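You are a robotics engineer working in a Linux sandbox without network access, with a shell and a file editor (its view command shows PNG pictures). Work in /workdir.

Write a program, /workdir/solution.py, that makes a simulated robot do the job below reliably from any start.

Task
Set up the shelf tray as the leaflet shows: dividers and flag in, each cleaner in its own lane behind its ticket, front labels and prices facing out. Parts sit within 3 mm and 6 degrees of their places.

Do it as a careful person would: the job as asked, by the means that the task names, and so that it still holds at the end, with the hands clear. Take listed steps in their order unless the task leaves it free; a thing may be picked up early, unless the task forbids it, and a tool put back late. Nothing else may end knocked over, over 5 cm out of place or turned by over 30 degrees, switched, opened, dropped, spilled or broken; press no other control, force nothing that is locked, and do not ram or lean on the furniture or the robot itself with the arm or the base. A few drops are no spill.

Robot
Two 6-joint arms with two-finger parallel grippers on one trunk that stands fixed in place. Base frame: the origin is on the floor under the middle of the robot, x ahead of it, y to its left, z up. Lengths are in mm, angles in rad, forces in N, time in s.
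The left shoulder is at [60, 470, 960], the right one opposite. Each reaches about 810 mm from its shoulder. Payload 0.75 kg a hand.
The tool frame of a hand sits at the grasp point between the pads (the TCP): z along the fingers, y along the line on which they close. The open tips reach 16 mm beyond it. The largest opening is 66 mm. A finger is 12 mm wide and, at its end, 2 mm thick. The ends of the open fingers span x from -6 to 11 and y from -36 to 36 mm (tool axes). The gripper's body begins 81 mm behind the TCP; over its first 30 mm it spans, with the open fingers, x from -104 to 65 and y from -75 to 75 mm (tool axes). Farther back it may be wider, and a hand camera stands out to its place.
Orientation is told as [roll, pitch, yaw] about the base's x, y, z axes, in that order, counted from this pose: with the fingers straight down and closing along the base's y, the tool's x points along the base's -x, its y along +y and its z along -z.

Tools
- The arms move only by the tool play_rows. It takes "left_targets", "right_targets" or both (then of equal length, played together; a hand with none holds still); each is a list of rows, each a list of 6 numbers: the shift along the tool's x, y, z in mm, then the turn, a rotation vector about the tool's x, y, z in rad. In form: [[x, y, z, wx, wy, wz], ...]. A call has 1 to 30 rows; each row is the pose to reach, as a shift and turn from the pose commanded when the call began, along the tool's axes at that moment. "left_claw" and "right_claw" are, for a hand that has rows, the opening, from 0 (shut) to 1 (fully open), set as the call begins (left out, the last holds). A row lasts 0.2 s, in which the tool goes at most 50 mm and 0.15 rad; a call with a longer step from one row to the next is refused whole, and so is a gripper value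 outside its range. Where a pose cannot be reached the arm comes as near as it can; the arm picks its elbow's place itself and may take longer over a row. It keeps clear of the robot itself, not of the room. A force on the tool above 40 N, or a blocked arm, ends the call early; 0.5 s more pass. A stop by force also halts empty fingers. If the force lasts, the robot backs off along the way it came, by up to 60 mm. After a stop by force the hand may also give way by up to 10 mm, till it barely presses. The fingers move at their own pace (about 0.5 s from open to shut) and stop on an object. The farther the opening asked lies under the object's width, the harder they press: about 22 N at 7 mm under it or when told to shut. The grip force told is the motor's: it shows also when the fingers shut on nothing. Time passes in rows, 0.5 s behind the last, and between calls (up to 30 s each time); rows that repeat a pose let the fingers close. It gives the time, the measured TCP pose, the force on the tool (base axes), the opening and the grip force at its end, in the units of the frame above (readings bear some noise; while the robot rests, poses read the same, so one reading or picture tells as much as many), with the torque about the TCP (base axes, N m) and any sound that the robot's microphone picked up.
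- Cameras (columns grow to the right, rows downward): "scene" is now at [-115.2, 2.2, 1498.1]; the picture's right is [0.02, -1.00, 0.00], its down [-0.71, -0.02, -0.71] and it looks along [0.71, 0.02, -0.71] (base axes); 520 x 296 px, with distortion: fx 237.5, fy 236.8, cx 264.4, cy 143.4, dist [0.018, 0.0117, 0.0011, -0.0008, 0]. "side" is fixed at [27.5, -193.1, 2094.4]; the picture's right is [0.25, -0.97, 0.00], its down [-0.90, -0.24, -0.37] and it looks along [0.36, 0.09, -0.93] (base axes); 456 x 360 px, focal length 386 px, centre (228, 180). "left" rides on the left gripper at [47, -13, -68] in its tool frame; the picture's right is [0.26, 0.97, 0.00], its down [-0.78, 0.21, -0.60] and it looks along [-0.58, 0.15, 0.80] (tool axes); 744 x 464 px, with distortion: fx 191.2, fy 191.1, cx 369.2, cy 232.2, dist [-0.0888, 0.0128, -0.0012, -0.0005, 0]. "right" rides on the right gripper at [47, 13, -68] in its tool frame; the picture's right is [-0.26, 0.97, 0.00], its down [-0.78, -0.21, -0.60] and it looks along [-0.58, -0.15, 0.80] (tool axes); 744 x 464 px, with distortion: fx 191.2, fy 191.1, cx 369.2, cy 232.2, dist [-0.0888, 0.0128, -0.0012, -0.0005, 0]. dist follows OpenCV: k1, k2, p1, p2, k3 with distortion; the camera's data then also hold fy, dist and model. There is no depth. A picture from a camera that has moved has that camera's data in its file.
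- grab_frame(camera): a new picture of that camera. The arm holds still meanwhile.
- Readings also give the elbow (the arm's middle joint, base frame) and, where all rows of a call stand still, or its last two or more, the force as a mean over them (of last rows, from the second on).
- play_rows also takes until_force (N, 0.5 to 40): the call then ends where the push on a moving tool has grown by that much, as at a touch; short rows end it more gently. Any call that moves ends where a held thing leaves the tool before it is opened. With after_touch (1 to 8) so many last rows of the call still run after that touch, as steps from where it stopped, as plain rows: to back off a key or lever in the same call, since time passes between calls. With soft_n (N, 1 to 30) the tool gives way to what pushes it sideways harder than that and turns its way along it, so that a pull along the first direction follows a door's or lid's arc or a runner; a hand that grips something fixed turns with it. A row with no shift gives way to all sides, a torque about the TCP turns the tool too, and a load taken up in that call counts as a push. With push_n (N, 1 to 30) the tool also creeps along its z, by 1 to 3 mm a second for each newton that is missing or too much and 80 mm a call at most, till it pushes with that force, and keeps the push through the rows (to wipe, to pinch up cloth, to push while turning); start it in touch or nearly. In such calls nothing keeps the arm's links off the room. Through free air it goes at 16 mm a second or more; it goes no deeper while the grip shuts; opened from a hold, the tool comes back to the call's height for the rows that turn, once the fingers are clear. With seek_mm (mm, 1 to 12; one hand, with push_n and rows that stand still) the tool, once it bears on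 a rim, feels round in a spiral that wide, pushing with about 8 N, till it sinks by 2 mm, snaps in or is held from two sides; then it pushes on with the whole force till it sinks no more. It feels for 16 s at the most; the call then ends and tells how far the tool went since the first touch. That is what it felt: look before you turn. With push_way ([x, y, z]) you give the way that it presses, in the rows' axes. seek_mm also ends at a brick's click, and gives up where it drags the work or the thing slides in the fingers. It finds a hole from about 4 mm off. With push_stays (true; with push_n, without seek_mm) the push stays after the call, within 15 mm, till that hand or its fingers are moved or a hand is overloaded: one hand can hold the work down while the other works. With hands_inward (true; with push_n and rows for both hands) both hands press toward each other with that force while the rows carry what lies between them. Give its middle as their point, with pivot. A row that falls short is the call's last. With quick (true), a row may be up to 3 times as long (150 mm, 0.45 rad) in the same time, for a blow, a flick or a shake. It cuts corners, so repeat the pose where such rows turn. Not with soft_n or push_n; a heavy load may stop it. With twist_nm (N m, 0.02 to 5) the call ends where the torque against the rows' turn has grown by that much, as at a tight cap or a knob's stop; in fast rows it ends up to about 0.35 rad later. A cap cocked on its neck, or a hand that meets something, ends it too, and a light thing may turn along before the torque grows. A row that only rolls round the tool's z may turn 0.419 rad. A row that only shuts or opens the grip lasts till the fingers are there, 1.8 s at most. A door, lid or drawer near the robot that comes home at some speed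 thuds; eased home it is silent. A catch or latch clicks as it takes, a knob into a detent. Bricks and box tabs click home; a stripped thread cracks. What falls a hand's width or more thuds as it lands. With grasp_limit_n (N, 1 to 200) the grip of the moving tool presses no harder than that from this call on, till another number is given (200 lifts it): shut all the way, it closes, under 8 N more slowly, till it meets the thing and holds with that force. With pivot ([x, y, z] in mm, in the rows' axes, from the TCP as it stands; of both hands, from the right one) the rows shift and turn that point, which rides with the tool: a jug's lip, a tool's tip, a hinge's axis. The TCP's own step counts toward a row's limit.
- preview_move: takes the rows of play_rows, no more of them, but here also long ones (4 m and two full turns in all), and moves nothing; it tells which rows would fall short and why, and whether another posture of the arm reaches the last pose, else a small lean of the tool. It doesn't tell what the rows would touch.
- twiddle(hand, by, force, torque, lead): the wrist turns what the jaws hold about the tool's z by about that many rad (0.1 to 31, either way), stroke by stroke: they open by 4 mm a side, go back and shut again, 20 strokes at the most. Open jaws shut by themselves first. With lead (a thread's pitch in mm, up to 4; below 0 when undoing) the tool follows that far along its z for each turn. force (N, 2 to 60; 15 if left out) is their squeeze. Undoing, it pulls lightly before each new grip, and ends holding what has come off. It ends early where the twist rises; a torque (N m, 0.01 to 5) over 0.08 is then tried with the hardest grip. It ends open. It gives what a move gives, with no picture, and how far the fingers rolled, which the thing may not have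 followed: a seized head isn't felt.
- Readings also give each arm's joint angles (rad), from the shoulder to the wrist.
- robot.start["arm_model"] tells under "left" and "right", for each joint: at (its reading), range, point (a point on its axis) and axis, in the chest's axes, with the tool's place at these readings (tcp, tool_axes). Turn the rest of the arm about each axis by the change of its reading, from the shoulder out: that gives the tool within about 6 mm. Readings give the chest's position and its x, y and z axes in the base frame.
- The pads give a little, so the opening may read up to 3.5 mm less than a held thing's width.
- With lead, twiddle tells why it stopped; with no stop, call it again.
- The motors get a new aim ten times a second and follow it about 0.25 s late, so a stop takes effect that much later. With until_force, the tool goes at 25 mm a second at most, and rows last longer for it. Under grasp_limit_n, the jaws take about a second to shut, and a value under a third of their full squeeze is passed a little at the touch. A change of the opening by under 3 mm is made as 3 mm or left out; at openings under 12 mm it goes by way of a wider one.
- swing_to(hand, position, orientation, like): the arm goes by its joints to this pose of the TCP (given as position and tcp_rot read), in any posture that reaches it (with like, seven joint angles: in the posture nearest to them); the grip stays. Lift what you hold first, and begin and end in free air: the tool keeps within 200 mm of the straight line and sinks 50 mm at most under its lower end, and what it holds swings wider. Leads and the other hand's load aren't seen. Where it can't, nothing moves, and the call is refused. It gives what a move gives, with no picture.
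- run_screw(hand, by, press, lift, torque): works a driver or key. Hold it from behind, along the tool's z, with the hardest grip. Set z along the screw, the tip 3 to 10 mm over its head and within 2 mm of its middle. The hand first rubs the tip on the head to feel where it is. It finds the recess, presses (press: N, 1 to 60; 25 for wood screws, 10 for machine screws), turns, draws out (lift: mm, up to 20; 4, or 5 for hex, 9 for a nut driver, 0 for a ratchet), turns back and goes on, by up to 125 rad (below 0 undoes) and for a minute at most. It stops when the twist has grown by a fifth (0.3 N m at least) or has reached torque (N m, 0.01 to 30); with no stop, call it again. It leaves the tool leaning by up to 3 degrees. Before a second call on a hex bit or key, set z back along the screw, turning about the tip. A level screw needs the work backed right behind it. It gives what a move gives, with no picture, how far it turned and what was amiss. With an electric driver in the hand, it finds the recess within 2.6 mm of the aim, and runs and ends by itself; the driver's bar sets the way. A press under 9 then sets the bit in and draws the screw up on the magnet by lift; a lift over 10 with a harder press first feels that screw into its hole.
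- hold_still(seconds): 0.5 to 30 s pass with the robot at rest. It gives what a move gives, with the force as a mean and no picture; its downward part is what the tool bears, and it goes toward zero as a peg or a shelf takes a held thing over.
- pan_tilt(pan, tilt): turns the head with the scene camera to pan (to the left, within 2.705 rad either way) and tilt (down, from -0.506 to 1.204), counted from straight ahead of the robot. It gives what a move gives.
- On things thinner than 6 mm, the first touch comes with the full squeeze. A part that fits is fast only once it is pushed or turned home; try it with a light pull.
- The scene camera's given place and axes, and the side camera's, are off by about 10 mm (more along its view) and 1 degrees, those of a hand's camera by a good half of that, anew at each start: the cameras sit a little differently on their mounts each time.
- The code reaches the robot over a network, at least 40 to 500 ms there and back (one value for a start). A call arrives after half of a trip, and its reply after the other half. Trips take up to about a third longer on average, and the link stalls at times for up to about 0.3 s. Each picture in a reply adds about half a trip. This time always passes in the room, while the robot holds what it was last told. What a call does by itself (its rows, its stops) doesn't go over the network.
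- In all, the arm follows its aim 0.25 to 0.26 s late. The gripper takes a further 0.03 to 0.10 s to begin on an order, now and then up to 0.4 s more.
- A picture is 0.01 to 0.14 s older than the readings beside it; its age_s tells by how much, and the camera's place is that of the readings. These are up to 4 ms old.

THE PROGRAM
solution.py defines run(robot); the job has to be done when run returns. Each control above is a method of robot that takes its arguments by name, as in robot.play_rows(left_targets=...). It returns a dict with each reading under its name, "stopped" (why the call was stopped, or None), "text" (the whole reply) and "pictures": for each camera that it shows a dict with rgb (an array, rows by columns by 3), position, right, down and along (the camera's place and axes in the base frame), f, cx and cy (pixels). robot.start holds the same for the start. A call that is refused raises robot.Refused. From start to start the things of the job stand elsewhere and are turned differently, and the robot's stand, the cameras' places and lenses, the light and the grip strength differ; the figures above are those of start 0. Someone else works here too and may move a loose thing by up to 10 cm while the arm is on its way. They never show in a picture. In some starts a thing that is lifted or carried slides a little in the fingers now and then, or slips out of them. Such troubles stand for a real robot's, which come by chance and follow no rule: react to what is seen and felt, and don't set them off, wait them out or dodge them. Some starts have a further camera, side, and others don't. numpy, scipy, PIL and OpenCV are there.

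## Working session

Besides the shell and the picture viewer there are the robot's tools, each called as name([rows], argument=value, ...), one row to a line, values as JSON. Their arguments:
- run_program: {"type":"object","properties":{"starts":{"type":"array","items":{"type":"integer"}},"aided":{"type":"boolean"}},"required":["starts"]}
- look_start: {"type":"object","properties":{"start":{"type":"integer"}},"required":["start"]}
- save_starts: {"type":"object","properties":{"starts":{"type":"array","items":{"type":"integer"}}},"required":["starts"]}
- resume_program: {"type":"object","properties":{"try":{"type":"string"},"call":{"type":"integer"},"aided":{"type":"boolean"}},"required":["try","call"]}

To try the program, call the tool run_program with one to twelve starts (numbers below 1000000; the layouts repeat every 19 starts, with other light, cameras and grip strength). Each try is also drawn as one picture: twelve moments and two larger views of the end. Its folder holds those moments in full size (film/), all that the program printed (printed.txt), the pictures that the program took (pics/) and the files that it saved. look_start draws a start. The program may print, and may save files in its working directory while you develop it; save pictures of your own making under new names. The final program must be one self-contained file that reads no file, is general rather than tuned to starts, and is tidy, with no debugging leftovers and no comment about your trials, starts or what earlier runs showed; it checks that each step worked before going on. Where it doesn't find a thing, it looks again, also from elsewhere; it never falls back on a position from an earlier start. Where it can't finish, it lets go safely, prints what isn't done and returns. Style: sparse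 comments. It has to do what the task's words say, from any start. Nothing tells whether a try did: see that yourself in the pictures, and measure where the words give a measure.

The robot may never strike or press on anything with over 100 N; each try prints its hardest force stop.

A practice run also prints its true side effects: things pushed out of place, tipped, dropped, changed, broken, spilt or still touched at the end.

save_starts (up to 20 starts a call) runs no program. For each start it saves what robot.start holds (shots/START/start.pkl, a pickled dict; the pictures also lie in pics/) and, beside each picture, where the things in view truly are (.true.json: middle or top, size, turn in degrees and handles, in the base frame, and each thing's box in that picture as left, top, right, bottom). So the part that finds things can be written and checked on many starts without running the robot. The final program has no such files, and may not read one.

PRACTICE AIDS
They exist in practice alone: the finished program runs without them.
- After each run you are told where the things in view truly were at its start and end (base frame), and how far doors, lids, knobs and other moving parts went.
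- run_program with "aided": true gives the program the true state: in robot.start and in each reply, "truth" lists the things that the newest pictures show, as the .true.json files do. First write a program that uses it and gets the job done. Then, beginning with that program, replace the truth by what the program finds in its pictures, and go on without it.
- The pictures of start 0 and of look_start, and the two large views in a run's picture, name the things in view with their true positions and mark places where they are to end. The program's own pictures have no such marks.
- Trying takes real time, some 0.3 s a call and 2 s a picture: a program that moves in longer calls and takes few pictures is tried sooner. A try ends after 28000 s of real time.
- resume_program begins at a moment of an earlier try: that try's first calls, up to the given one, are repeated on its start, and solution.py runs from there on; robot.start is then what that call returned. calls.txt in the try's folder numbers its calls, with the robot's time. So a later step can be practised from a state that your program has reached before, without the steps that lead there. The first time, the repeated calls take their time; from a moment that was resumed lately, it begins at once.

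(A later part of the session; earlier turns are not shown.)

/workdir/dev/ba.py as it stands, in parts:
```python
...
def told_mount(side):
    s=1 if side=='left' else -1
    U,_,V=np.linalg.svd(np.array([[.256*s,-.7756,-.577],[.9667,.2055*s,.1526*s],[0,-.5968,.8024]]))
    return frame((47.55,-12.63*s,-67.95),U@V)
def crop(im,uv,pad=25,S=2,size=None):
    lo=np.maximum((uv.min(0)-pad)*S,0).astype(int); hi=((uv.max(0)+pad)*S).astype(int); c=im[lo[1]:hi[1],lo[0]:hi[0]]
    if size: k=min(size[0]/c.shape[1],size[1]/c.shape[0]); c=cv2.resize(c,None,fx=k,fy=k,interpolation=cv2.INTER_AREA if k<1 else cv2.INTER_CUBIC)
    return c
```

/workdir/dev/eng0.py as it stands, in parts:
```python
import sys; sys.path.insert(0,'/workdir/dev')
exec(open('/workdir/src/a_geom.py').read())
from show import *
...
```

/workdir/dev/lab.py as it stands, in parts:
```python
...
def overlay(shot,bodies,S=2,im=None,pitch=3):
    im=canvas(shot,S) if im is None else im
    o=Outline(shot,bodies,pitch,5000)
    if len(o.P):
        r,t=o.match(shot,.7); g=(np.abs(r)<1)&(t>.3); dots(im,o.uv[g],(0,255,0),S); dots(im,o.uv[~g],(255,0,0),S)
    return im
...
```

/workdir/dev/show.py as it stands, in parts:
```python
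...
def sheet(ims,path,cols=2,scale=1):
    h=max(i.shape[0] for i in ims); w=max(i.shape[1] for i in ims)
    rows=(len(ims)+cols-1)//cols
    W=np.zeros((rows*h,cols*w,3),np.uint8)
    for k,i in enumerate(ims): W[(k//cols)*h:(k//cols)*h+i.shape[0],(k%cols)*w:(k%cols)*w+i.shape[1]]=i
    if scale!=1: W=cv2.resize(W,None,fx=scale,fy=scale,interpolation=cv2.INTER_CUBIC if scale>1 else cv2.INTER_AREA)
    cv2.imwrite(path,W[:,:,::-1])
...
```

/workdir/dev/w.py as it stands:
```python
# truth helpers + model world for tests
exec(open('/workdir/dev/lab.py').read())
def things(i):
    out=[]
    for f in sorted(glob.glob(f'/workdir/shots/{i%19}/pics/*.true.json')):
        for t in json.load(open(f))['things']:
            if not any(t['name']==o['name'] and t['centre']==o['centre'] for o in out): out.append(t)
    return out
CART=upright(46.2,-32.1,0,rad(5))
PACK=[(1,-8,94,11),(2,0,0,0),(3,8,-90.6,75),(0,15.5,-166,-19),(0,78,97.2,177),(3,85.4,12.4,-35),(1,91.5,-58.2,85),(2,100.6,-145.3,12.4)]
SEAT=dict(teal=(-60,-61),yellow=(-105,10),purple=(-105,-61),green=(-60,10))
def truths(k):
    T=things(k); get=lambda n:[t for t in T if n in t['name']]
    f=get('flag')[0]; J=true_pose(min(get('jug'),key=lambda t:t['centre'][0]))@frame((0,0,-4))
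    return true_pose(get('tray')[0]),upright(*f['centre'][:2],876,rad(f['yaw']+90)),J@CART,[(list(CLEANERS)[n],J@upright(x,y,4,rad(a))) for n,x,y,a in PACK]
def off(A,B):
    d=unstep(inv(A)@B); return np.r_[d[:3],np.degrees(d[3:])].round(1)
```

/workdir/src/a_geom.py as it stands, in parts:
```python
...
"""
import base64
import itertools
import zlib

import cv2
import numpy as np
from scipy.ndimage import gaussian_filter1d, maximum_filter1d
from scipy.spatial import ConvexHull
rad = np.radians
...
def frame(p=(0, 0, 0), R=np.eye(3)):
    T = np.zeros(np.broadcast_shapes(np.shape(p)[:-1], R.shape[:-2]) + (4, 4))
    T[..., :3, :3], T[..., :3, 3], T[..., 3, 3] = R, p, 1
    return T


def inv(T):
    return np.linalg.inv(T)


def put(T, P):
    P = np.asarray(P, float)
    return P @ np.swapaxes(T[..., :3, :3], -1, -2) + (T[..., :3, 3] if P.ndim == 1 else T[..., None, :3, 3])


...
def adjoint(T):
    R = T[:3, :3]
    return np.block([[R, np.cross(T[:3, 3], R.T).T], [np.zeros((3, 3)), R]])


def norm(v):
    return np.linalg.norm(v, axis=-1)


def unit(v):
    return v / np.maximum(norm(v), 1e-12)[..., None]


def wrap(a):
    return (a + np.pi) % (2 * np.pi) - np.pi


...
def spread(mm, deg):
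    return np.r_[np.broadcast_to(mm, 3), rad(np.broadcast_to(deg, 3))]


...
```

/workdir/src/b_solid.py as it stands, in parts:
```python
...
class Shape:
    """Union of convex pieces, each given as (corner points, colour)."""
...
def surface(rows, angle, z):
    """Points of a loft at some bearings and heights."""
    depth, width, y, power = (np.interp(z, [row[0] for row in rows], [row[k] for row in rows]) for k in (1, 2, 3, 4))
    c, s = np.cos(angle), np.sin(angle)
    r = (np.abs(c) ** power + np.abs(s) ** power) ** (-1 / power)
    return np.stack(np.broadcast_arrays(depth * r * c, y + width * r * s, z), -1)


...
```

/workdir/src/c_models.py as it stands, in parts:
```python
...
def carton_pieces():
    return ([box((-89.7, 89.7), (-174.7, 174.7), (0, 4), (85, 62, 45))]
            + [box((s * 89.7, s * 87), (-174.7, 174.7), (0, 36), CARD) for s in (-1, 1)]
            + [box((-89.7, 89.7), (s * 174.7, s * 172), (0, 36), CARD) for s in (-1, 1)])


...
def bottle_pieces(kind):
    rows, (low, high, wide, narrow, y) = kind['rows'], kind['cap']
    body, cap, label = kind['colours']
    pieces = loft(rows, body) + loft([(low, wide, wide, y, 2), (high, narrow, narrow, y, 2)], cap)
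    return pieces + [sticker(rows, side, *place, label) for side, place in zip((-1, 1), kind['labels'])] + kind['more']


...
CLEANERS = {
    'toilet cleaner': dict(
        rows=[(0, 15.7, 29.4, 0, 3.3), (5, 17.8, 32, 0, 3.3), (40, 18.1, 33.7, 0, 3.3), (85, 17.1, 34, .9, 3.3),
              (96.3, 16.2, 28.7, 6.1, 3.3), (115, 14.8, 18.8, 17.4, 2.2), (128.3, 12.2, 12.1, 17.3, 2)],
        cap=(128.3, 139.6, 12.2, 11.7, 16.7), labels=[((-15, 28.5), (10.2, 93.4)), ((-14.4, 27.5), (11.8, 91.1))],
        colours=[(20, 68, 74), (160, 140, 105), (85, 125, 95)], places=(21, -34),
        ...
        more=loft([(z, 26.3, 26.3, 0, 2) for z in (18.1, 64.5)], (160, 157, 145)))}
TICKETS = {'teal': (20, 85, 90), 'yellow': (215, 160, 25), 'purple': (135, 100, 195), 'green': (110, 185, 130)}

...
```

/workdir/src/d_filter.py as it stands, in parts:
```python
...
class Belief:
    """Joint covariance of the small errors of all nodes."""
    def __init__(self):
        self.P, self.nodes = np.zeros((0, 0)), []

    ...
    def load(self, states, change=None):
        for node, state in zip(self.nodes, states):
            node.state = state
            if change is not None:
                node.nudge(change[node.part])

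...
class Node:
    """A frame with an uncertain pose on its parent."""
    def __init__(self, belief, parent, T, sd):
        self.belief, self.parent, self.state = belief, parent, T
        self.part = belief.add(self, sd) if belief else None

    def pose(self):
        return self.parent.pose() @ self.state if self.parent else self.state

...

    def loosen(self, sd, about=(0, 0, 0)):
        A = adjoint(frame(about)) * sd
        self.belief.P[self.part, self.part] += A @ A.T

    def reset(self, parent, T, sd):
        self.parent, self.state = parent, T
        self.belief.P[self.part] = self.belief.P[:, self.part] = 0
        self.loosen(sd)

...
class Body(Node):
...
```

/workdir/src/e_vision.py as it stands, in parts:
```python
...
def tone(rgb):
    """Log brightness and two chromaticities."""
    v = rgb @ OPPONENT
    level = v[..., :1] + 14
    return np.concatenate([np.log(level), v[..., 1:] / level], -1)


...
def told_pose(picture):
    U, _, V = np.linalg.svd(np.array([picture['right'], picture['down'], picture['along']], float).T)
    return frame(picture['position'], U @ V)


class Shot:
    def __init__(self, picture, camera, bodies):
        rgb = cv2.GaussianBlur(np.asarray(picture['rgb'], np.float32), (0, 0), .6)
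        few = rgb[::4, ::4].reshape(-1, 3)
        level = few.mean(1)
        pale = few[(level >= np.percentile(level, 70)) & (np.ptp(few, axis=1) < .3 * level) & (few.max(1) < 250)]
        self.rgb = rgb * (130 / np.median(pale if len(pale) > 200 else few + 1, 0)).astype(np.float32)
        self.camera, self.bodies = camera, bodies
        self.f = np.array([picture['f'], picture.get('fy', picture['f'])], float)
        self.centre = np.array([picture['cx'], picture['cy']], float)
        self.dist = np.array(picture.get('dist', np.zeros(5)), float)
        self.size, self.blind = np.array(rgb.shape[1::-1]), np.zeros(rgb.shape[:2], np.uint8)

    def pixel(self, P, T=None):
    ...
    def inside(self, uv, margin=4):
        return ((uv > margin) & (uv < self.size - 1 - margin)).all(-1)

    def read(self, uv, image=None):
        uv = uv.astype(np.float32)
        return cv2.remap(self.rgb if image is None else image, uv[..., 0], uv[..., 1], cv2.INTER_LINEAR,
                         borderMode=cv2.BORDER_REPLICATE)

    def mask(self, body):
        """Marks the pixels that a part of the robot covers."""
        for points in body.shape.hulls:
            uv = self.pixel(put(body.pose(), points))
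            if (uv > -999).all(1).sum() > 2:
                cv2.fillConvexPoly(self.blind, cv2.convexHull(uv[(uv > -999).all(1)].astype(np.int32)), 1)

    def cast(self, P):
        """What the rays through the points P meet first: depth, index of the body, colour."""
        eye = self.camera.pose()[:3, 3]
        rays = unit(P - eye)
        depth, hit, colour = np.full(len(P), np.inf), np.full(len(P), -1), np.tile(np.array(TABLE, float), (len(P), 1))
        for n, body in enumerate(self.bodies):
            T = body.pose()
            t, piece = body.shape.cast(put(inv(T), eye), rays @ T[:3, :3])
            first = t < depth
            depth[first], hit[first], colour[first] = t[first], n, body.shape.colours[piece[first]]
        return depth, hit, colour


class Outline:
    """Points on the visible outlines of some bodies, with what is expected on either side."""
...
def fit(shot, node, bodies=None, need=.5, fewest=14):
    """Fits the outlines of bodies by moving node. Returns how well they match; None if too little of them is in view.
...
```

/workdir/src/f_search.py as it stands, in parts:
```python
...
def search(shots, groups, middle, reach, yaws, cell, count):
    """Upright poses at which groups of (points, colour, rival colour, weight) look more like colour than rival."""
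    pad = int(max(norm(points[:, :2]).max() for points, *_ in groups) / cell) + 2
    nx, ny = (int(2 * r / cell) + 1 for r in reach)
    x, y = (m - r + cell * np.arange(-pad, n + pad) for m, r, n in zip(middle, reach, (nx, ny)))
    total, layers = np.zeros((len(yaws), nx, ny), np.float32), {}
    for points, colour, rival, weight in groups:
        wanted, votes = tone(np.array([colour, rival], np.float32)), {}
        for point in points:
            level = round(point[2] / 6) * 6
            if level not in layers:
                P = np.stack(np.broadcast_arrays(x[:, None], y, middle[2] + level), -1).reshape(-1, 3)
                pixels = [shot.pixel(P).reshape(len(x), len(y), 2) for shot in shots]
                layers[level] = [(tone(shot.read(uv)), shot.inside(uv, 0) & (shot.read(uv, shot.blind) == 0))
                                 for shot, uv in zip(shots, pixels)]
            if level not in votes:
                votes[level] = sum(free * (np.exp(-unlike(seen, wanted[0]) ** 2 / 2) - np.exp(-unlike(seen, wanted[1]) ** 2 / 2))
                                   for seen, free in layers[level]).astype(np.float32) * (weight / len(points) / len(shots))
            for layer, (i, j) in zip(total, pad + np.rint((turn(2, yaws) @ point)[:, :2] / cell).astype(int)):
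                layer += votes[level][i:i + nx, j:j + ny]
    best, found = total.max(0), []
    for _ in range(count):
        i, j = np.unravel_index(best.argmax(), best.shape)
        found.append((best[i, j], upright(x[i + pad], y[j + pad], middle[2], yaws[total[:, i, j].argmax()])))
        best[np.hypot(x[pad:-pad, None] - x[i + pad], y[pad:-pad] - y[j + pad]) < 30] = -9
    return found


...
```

View /workdir/tmp/a.png

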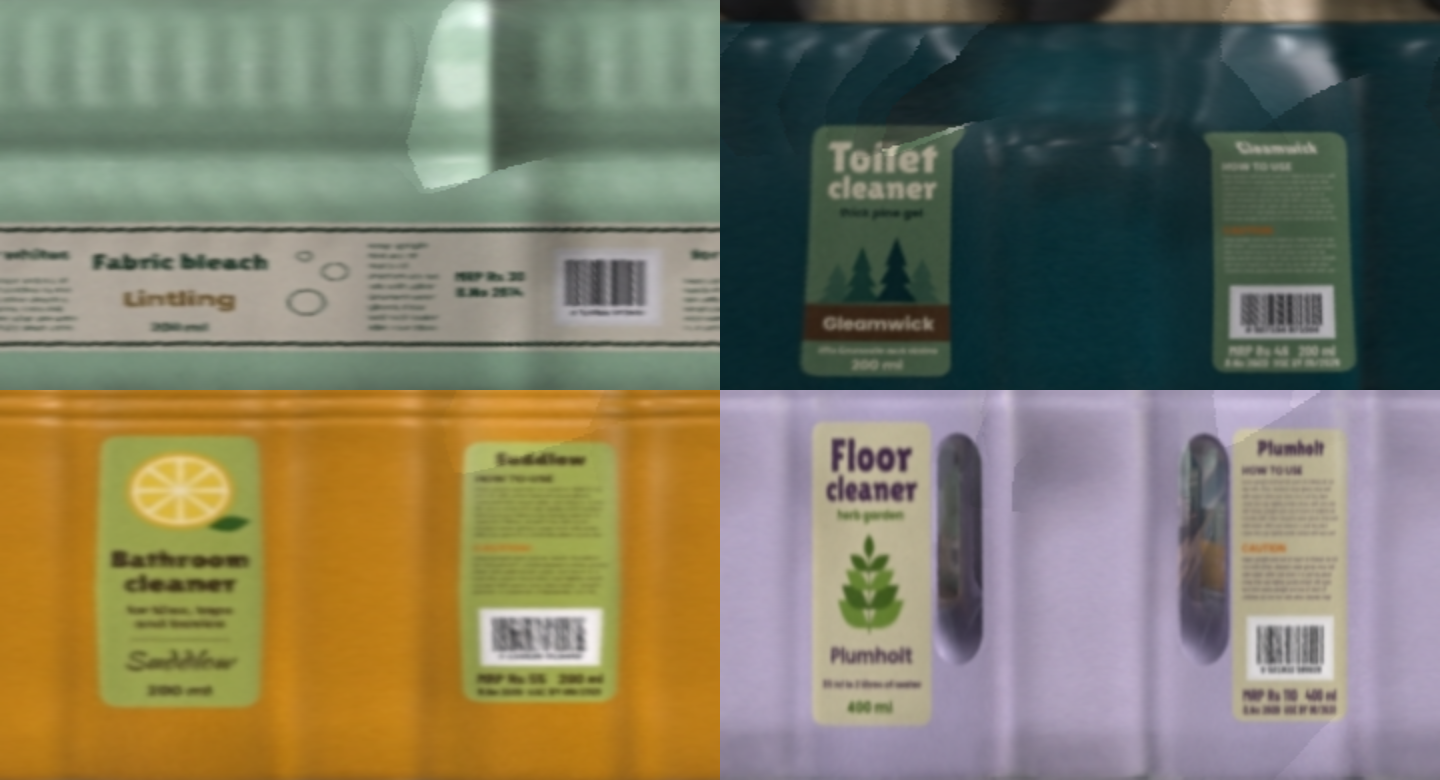

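```bash
cd /workdir && cat > tmp/marks.py <<'E'
import pickle,numpy as np
T=pickle.load(open('tmp/tex.pkl','rb'))
R=dict(bleach=[(60,90,275,290),(93,267,253,270),(122,235,290,310),(150,208,322,332),(367,438,242,332),(455,525,271,298),(565,647,260,307),(683,795,278,332),(690,795,250,261)],
toilet=[(300,400,200,300),(85,232,127,376),(107,217,143,200),(105,215,255,303),(85,232,305,340),(492,632,133,371),(510,614,286,338)],
bath=[(105,125,210,300),(135,226,70,131),(110,247,160,203),(125,237,260,283),(495,587,62,78),(479,603,218,276),(477,603,283,305)],
jug=[(300,400,100,250),(92,211,32,334),(107,196,47,113),(123,180,165,240),(218,262,50,268),(460,508,50,268),(512,627,39,330),(534,610,236,279)])
for k,rs in R.items():
    t=np.concatenate([T[k]]*2,1)
    print(k,[(round(90+a/2),round(90+b/2),round(135-d/3),round(135-c/3),tuple(int(v) for v in t[int(c/1.5):int(d/1.5),a//2:b//2].mean((0,1)).round())) for a,b,c,d in rs])
E
python3 tmp/marks.py
```

```text
bleach [(120, 135, 38, 43, (146, 140, 130)), (136, 224, 45, 51, (97, 101, 90)), (151, 208, 32, 38, (126, 113, 94)), (165, 194, 24, 28, (106, 108, 97)), (274, 309, 24, 54, (119, 117, 108)), (318, 352, 36, 45, (98, 101, 91)), (372, 414, 33, 48, (88, 87, 90)), (432, 488, 24, 42, (131, 129, 119)), (435, 488, 48, 52, (104, 106, 96))]
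toilet [(240, 290, 35, 68, (11, 40, 46)), (132, 206, 10, 93, (60, 71, 57)), (144, 198, 68, 87, (102, 107, 90)), (142, 198, 34, 50, (33, 53, 44)), (132, 206, 22, 33, (57, 46, 34)), (336, 406, 11, 91, (75, 87, 74)), (345, 397, 22, 40, (108, 107, 109))]
bath [(142, 152, 35, 65, (132, 139, 69)), (158, 203, 91, 112, (188, 164, 85)), (145, 214, 67, 82, (102, 102, 51)), (152, 208, 41, 48, (110, 112, 56)), (338, 384, 109, 114, (109, 109, 58)), (330, 392, 43, 62, (159, 157, 151)), (328, 392, 33, 41, (110, 111, 54))]
jug [(240, 290, 52, 102, (148, 138, 160)), (136, 196, 24, 124, (142, 136, 114)), (144, 188, 97, 119, (119, 107, 102)), (152, 180, 55, 80, (101, 115, 66)), (199, 221, 46, 118, (70, 66, 75)), (320, 344, 46, 118, (84, 80, 87)), (346, 404, 25, 122, (148, 141, 125)), (357, 395, 42, 56, (130, 129, 130))]
```

```bash
cd /workdir && python3 - <<'E'
p='src/c_models.py'; s=open(p).read()
s=s.replace('''TICKETS = {''','''# Label artwork: half of the bearings that it spans, heights, ground colour, marks (bearings, heights, colour)
PRINT = {
    'toilet cleaner': (60, (12, 92), (11, 40, 46), [
        (132, 206, 10, 93, (62, 85, 64)), (144, 198, 68, 87, (102, 107, 90)), (142, 198, 34, 50, (33, 53, 44)),
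        (132, 206, 22, 33, (57, 46, 34)), (336, 406, 11, 91, (70, 87, 70)), (345, 397, 22, 40, (108, 107, 109))]),
    'bathroom cleaner': (33, (34, 116), (130, 137, 66), [
        (158, 203, 91, 112, (188, 164, 85)), (145, 214, 67, 82, (102, 102, 51)), (152, 208, 41, 48, (110, 112, 56)),
        (338, 384, 109, 114, (109, 109, 58)), (330, 392, 43, 62, (159, 157, 151)), (328, 392, 33, 41, (110, 111, 54))]),
    'floor cleaner': (50, (26, 122), (148, 138, 160), [
        (136, 196, 24, 124, (155, 148, 128)), (144, 188, 97, 119, (119, 107, 102)), (152, 180, 55, 80, (101, 115, 66)),
        (199, 221, 46, 118, (75, 70, 80)), (320, 344, 46, 118, (75, 70, 80)), (346, 404, 25, 122, (148, 141, 125))]),
    'bleach': (90, (24, 56), (148, 142, 132), [
        (136, 224, 45, 51, (97, 101, 90)), (151, 208, 32, 38, (126, 113, 94)), (165, 194, 24, 28, (106, 108, 97)),
        (274, 309, 24, 54, (119, 117, 108)), (318, 352, 36, 45, (98, 101, 91)), (372, 414, 33, 48, (88, 87, 90)),
        (72, 128, 24, 42, (131, 129, 119)), (75, 128, 48, 52, (104, 106, 96))])}
TICKETS = {''')
open(p,'w').write(s)
p='src/d_filter.py'; s=open(p).read()
s=s.replace('''    def loosen(self, sd, about=(0, 0, 0)):
        A = adjoint(frame(about)) * sd''','''    def loosen(self, sd, axes=np.eye(4)):
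        A = adjoint(axes) * sd''')
s=s.replace('''    def reset(self, parent, T, sd):
        self.parent, self.state = parent, T
        self.belief.P[self.part] = self.belief.P[:, self.part] = 0
        self.loosen(sd)''','''    def reset(self, parent, T, sd=0, axes=np.eye(4)):
        self.parent, self.state = parent, T
        self.belief.P[self.part] = self.belief.P[:, self.part] = 0
        self.loosen(sd, axes)''')
open(p,'w').write(s)
p='src/e_vision.py'; s=open(p).read()
s=s.replace('''    def __init__(self, picture, camera, bodies):''','''    def __init__(self, picture, camera, things):''')
s=s.replace('''        self.camera, self.bodies = camera, bodies
''','''        self.camera, self.things, self.hands = camera, things, []
''')
s=s.replace('''        self.size, self.blind = np.array(rgb.shape[1::-1]), np.zeros(rgb.shape[:2], np.uint8)
''','''        self.size = np.array(rgb.shape[1::-1])

    @property
    def bodies(self):
        return self.hands + self.things
''')
a=s.index('    def mask(self'); b=s.index('    def cast(self, P)')
s=s[:a]+'''    def blind(self):
        """The pixels that the hands cover."""
        mask = np.zeros(self.size[::-1], np.uint8)
        for uv in (self.pixel(put(body.pose(), P)) for body in self.hands for P in body.shape.hulls):
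            if (uv[:, 0] > -999).sum() > 2:
                cv2.fillConvexPoly(mask, cv2.convexHull(uv[uv[:, 0] > -999].astype(np.int32)), 1)
        return mask

'''+s[b:]
open(p,'w').write(s)
p='src/f_search.py'; s=open(p).read()
s=s.replace("total, layers = np.zeros((len(yaws), nx, ny), np.float32), {}","total, layers, masks = np.zeros((len(yaws), nx, ny), np.float32), {}, [shot.blind() for shot in shots]")
s=s.replace("""(shot.read(uv, shot.blind) == 0))
                                 for shot, uv in zip(shots, pixels)]""","""(shot.read(uv, mask) == 0))
                                 for shot, uv, mask in zip(shots, pixels, masks)]""")
s+='''

def read_label(shot, bottle):
    """Evidence that a bottle is truly turned by 0, 2, 4 ... 358 degrees more than believed, from its print."""
    half, (low, high), ground, marks = PRINT[bottle.name]
    A, Z = np.meshgrid(np.arange(0, 360, 2.), np.arange(low, high, 2.))
    wanted = np.tile(np.float32(ground), A.shape + (1,))
    for a, b, bottom, top, colour in marks:
        wanted[((A - a) % 360 <= b - a) & (Z >= bottom) & (Z < top)] = colour
    P, beside = (put(bottle.pose(), surface(CLEANERS[bottle.name]['rows'], rad(A + d), Z).reshape(-1, 3)) for d in (0, 2))
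    sight, uv = shot.camera.pose()[:3, 3] - P, shot.pixel(P)
    face = (unit(np.cross(beside - P, bottle.pose()[:3, 2])) * unit(sight)).sum(1)
    seen = np.flatnonzero((face > .25) & shot.inside(uv) & (np.abs((A.ravel() + 90) % 180 - 90) <= half))
    w = np.zeros(len(P))
    if len(seen):
        seen = seen[shot.cast(P[seen])[0] > norm(sight[seen]) - 6]
        w[seen] = 2 * norm(beside - P)[seen] * face[seen] * (shot.f[0] / norm(sight[seen])) ** 2
    if w.sum() < 60:
        return np.zeros(180)
    w, blur = w.reshape(A.shape + (1,)), max(1., norm(sight[seen]).mean() / shot.f[0] * .55)

    def detail(image):
        mean = [gaussian_filter(x, (8, 20, 0), mode=('nearest', 'wrap', 'nearest')) for x in (image * w, w)]
        rest = (image - mean[0] / (mean[1] + 1e-9)) * (1, 1.5, 1.5)
        return rest / np.sqrt((w * rest ** 2).sum() + 1e-4 * w.sum())

    picture = detail(tone(shot.read(uv.reshape(A.shape + (2,)))))
    wanted = tone(gaussian_filter(wanted, (blur, 2 * blur, 0), mode=('nearest', 'wrap', 'nearest')))
    match = np.zeros(180)
    for k in range(180) if half == 90 else (0, 90):
        match[k] = (w * picture * detail(np.roll(wanted, k, 1))).sum()
    return -min(w.sum() / 25, 30) * np.log(1 - np.clip(match, 0, .9) ** 2)
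'''
open(p,'w').write(s)
p='src/a_geom.py'; s=open(p).read()
s=s.replace("import base64\nimport itertools\nimport zlib\n","import itertools\n").replace("import gaussian_filter1d,","import gaussian_filter, gaussian_filter1d,")
open(p,'w').write(s)
E
cat > tmp/lab1.py <<'E'
exec(open('dev/w.py').read())
for run in ('007_start7','007_start5','007_start12'):
    k=int(run.split('start')[1]); L=load(f'runs/{run}/log.pkl'); tr,ho,ca,bots=truths(k); print(run)
    for i in range(8,15):
        tag,side,p,last,truth=L[i]; b=Belief()
        carton=Body(b,'carton',Shape(carton_pieces()),None,ca,spread(.1,.1)); B=[Body(b,n,Shape(bottle_pieces(CLEANERS[n])),carton,inv(ca)@T,spread((.5,.5,.1),(.1,.1,1))) for n,T in bots]
        tool=Node(b,None,told_pose(p)@inv(told_mount(side)),spread(7,2.2)); cam=Node(b,tool,MOUNTS[k,side],spread(0,0))
        sh=Shot(p,cam,[carton]+B); sh.hands=[Body(None,'f',FINGERS[s],tool,frame((0,s*33,0))) for s in (-1,1)]
        q=fit(sh,carton,[carton]+B,need=.35); out=[]; t0=time.time()
        for x in B:
            f=fit(sh,x); e=read_label(sh,x)
            if x.name=='bleach':
                j=e.argmax(); rest=e[np.abs(wrap(rad((np.arange(180)-j)*2)))>.4].max(); out.append(f'bl {f or 0:.2f} {np.degrees(wrap(rad(2*j))):.0f}:{e[j]:.1f}/{rest:.1f}')
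            else: out.append(f'{x.name[:2]} {f or 0:.2f} {e[0]:.1f}/{e[90]:.1f}')
        print(i,f'{q:.2f}',' | '.join(out),f'{time.time()-t0:.1f}s')
E
OMP_NUM_THREADS=1 python3 tmp/lab1.py
```

```text
007_start7
8 0.72 ba 0.91 11.9/0.2 | fl 0.78 30.4/-0.0 | bl 0.62 -4:3.0/1.0 | to 0.44 18.6/0.1 | to 0.42 10.6/4.6 | bl 0.92 0:0.0/0.0 | ba 0.79 0.0/0.0 | fl 0.64 26.1/-0.0 0.6s
9 0.78 ba 0.78 8.7/0.1 | fl 0.79 36.2/-0.0 | bl 0.82 176:0.1/-0.0 | to 0.44 24.4/0.5 | to 0.00 0.0/0.0 | bl 0.81 0:0.0/0.0 | ba 0.89 0.0/0.0 | fl 0.79 40.2/-0.0 0.6s
10 0.70 ba 0.79 19.9/0.1 | fl 0.74 32.3/0.0 | bl 0.74 0:4.6/0.4 | to 0.44 26.5/1.0 | to 0.66 0.9/-0.0 | bl 0.66 0:0.0/0.0 | ba 0.83 0.0/0.0 | fl 0.69 26.9/0.0 0.7s
11 0.66 ba 0.70 14.3/0.1 | fl 0.77 23.8/0.0 | bl 0.72 -2:16.0/0.9 | to 0.47 24.0/1.2 | to 0.51 2.0/0.1 | bl 0.00 0:0.0/0.0 | ba 0.71 0.0/0.0 | fl 0.00 15.4/0.4 0.6s
12 0.76 ba 0.82 0.0/0.0 | fl 0.89 0.0/0.0 | bl 0.81 0:0.0/0.0 | to 0.57 5.9/1.6 | to 0.47 16.4/2.9 | bl 0.88 0:0.0/0.0 | ba 0.79 0.0/0.0 | fl 0.58 19.5/-0.0 0.4s
13 0.71 ba 0.65 0.0/0.0 | fl 0.85 0.0/0.0 | bl 0.70 0:0.0/0.0 | to 0.51 1.7/0.0 | to 0.53 8.2/2.6 | bl 0.84 0:0.0/0.0 | ba 0.69 0.0/0.0 | fl 0.46 4.0/-0.0 0.4s
14 0.72 ba 0.82 0.0/0.0 | fl 0.84 0.0/0.0 | bl 0.80 0:0.0/0.0 | to 0.45 0.0/0.0 | to 0.52 14.6/2.4 | bl 0.80 6:2.5/0.3 | ba 0.88 0.0/0.0 | fl 0.71 33.1/-0.0 0.6s
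007_start5
8 0.79 ba 0.87 13.4/0.2 | fl 0.81 31.3/-0.0 | bl 0.73 -4:3.5/1.1 | to 0.58 20.7/0.1 | to 0.42 6.0/3.2 | bl 0.93 0:0.0/0.0 | ba 0.86 0.0/0.0 | fl 0.74 25.8/-0.0 0.6s
9 0.80 ba 0.76 9.1/0.1 | fl 0.85 37.0/-0.0 | bl 0.82 178:0.1/0.0 | to 0.59 23.2/0.8 | to 0.63 8.2/0.2 | bl 0.81 0:0.0/0.0 | ba 0.89 0.0/0.0 | fl 0.89 38.6/-0.0 0.6s
10 0.76 ba 0.75 15.9/0.0 | fl 0.78 27.1/-0.0 | bl 0.74 -2:5.0/0.5 | to 0.57 30.5/1.1 | to 0.67 1.7/-0.0 | bl 0.62 0:0.0/0.0 | ba 0.92 0.0/0.0 | fl 0.77 18.1/-0.0 0.6s
11 0.73 ba 0.58 12.3/0.1 | fl 0.83 22.7/0.0 | bl 0.86 -2:13.9/0.8 | to 0.63 28.3/1.3 | to 0.00 2.5/-0.0 | bl 0.00 0:0.0/0.0 | ba 0.71 0.0/0.0 | fl 0.00 11.0/0.1 0.6s
12 0.78 ba 0.74 0.0/0.0 | fl 0.92 0.0/0.0 | bl 0.81 0:0.0/0.0 | to 0.47 5.7/1.7 | to 0.54 13.9/3.3 | bl 0.91 -50:0.1/0.1 | ba 0.85 0.0/0.0 | fl 0.73 26.4/-0.0 0.5s
13 0.82 ba 0.55 0.0/0.0 | fl 0.94 0.0/0.0 | bl 0.73 0:0.0/0.0 | to 0.00 0.0/0.0 | to 0.49 5.6/3.2 | bl 0.89 0:0.0/0.0 | ba 0.84 0.0/0.0 | fl 0.70 0.0/0.0 0.3s
14 0.76 ba 0.73 0.0/0.0 | fl 0.85 0.0/0.0 | bl 0.88 0:0.0/0.0 | to 0.47 0.0/0.0 | to 0.64 10.5/1.6 | bl 0.74 8:1.1/0.2 | ba 0.81 0.0/0.0 | fl 0.79 32.8/-0.0 0.5s
007_start12
8 0.81 ba 0.87 12.2/0.2 | fl 0.79 30.3/0.0 | bl 0.73 0:4.4/0.5 | to 0.54 17.6/0.0 | to 0.51 2.6/2.5 | bl 0.86 0:0.0/0.0 | ba 0.83 0.0/0.0 | fl 0.81 26.9/-0.0 0.6s
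9 0.78 ba 0.76 9.2/0.1 | fl 0.87 32.3/-0.0 | bl 0.81 -2:0.0/0.0 | to 0.54 22.5/0.6 | to 0.68 9.6/0.4 | bl 0.80 0:0.0/0.0 | ba 0.89 0.0/0.0 | fl 0.86 39.7/-0.0 0.6s
10 0.79 ba 0.80 15.7/0.0 | fl 0.80 23.8/0.0 | bl 0.79 0:8.1/0.4 | to 0.52 30.8/1.4 | to 0.58 2.2/3.0 | bl 0.68 0:0.0/0.0 | ba 0.89 0.0/0.0 | fl 0.81 10.0/0.1 0.6s
11 0.79 ba 0.77 11.6/0.1 | fl 0.94 23.8/0.0 | bl 0.79 0:18.2/1.1 | to 0.57 27.9/1.2 | to 0.49 3.9/4.4 | bl 0.00 0:0.0/0.0 | ba 0.74 0.0/0.0 | fl 0.57 3.3/-0.0 0.6s
12 0.81 ba 0.80 0.0/0.0 | fl 0.91 0.0/0.0 | bl 0.82 0:0.0/0.0 | to 0.30 4.6/1.4 | to 0.61 13.9/4.0 | bl 0.93 0:0.0/0.0 | ba 0.80 0.0/0.0 | fl 0.72 21.1/-0.0 0.4s
13 0.78 ba 0.80 0.0/0.0 | fl 0.81 0.0/0.0 | bl 0.63 0:0.0/0.0 | to 0.00 0.0/0.0 | to 0.57 8.5/2.6 | bl 0.91 -58:0.7/0.1 | ba 0.74 0.0/0.0 | fl 0.40 0.0/0.0 0.5s
14 0.81 ba 0.00 0.0/0.0 | fl 0.96 0.0/0.0 | bl 0.85 0:0.0/0.0 | to 0.53 0.0/0.0 | to 0.65 0.0/0.0 | bl 0.86 6:0.9/0.1 | ba 0.89 0.0/0.0 | fl 0.82 32.8/-0.0 0.5s
```

```bash
cd /workdir && cat > tmp/lab2.py <<'E'
exec(open('dev/w.py').read())
ims=[]
for run in ('007_start7','007_start12'):
    k=int(run.split('start')[1]); L=load(f'runs/{run}/log.pkl'); tr,ho,ca,bots=truths(k)
    for i in (8,10,11,12,14):
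        tag,side,p,last,truth=L[i]; b=Belief()
        carton=Body(b,'carton',Shape(carton_pieces()),None,ca,spread(.1,.1)); B=[Body(b,n,Shape(bottle_pieces(CLEANERS[n])),carton,inv(ca)@T,spread((.5,.5,.1),(.1,.1,1))) for n,T in bots]
        tool=Node(b,None,told_pose(p)@inv(told_mount(side)),spread(7,2.2)); cam=Node(b,tool,MOUNTS[k,side],spread(0,0))
        sh=Shot(p,cam,[carton]+B); sh.hands=[Body(None,'f',FINGERS[s],tool,frame((0,s*33,0))) for s in (-1,1)]
        q=fit(sh,carton,[carton]+B,need=.35)
        for x in (B[3],B[4]):
            if (x is B[3])!=(i<12): continue
            f=fit(sh,x,need=.2); uv=sh.pixel(put(x.pose(),x.shape.corners)); im=crop(overlay(sh,[x],4,pitch=2),uv,8,4,(380,420)); cv2.putText(im,f'{i} {f:.2f}',(3,15),0,.5,(255,255,0)); ims.append(im)
            o=Outline(sh,[x],2,3000); c=sh.read((o.uv-2*o.normal)[None])[0]
            print(i,[(tuple(u.astype(int).tolist()),np.median(c[(o.colour==u).all(1)],0).round().tolist()) for u in np.unique(o.colour,axis=0)])
sheet(ims,'tmp/a.png',5)
E
OMP_NUM_THREADS=1 python3 tmp/lab2.py
```

```text
8 [((20, 68, 74), [46.0, 57.0, 60.0]), ((85, 125, 95), [80.0, 101.0, 80.0]), ((160, 140, 105), [128.0, 114.0, 93.0])]
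10 [((20, 68, 74), [36.0, 48.0, 44.0]), ((85, 125, 95), [70.0, 90.0, 70.0]), ((160, 140, 105), [134.0, 119.0, 95.0])]
11 [((20, 68, 74), [41.0, 48.0, 42.0]), ((85, 125, 95), [58.0, 74.0, 58.0]), ((160, 140, 105), [133.0, 121.0, 96.0])]
12 [((20, 68, 74), [41.0, 52.0, 54.0]), ((85, 125, 95), [90.0, 96.0, 80.0]), ((160, 140, 105), [138.0, 122.0, 97.0])]
14 [((20, 68, 74), [31.0, 38.0, 38.0]), ((85, 125, 95), [85.0, 95.0, 80.0]), ((160, 140, 105), [128.0, 116.0, 91.0])]
8 [((20, 68, 74), [40.0, 57.0, 60.0]), ((85, 125, 95), [88.0, 114.0, 86.0]), ((160, 140, 105), [133.0, 122.0, 98.0])]
10 [((20, 68, 74), [28.0, 42.0, 42.0]), ((85, 125, 95), [72.0, 91.0, 71.0]), ((160, 140, 105), [142.0, 127.0, 99.0])]
11 [((20, 68, 74), [34.0, 51.0, 54.0]), ((85, 125, 95), [64.0, 82.0, 64.0])]
12 [((20, 68, 74), [42.0, 58.0, 56.0]), ((85, 125, 95), [91.0, 98.0, 83.0]), ((160, 140, 105), [151.0, 134.0, 104.0])]
14 [((20, 68, 74), [28.0, 42.0, 46.0]), ((85, 125, 95), [99.0, 107.0, 94.0]), ((160, 140, 105), [135.0, 122.0, 98.0])]
```

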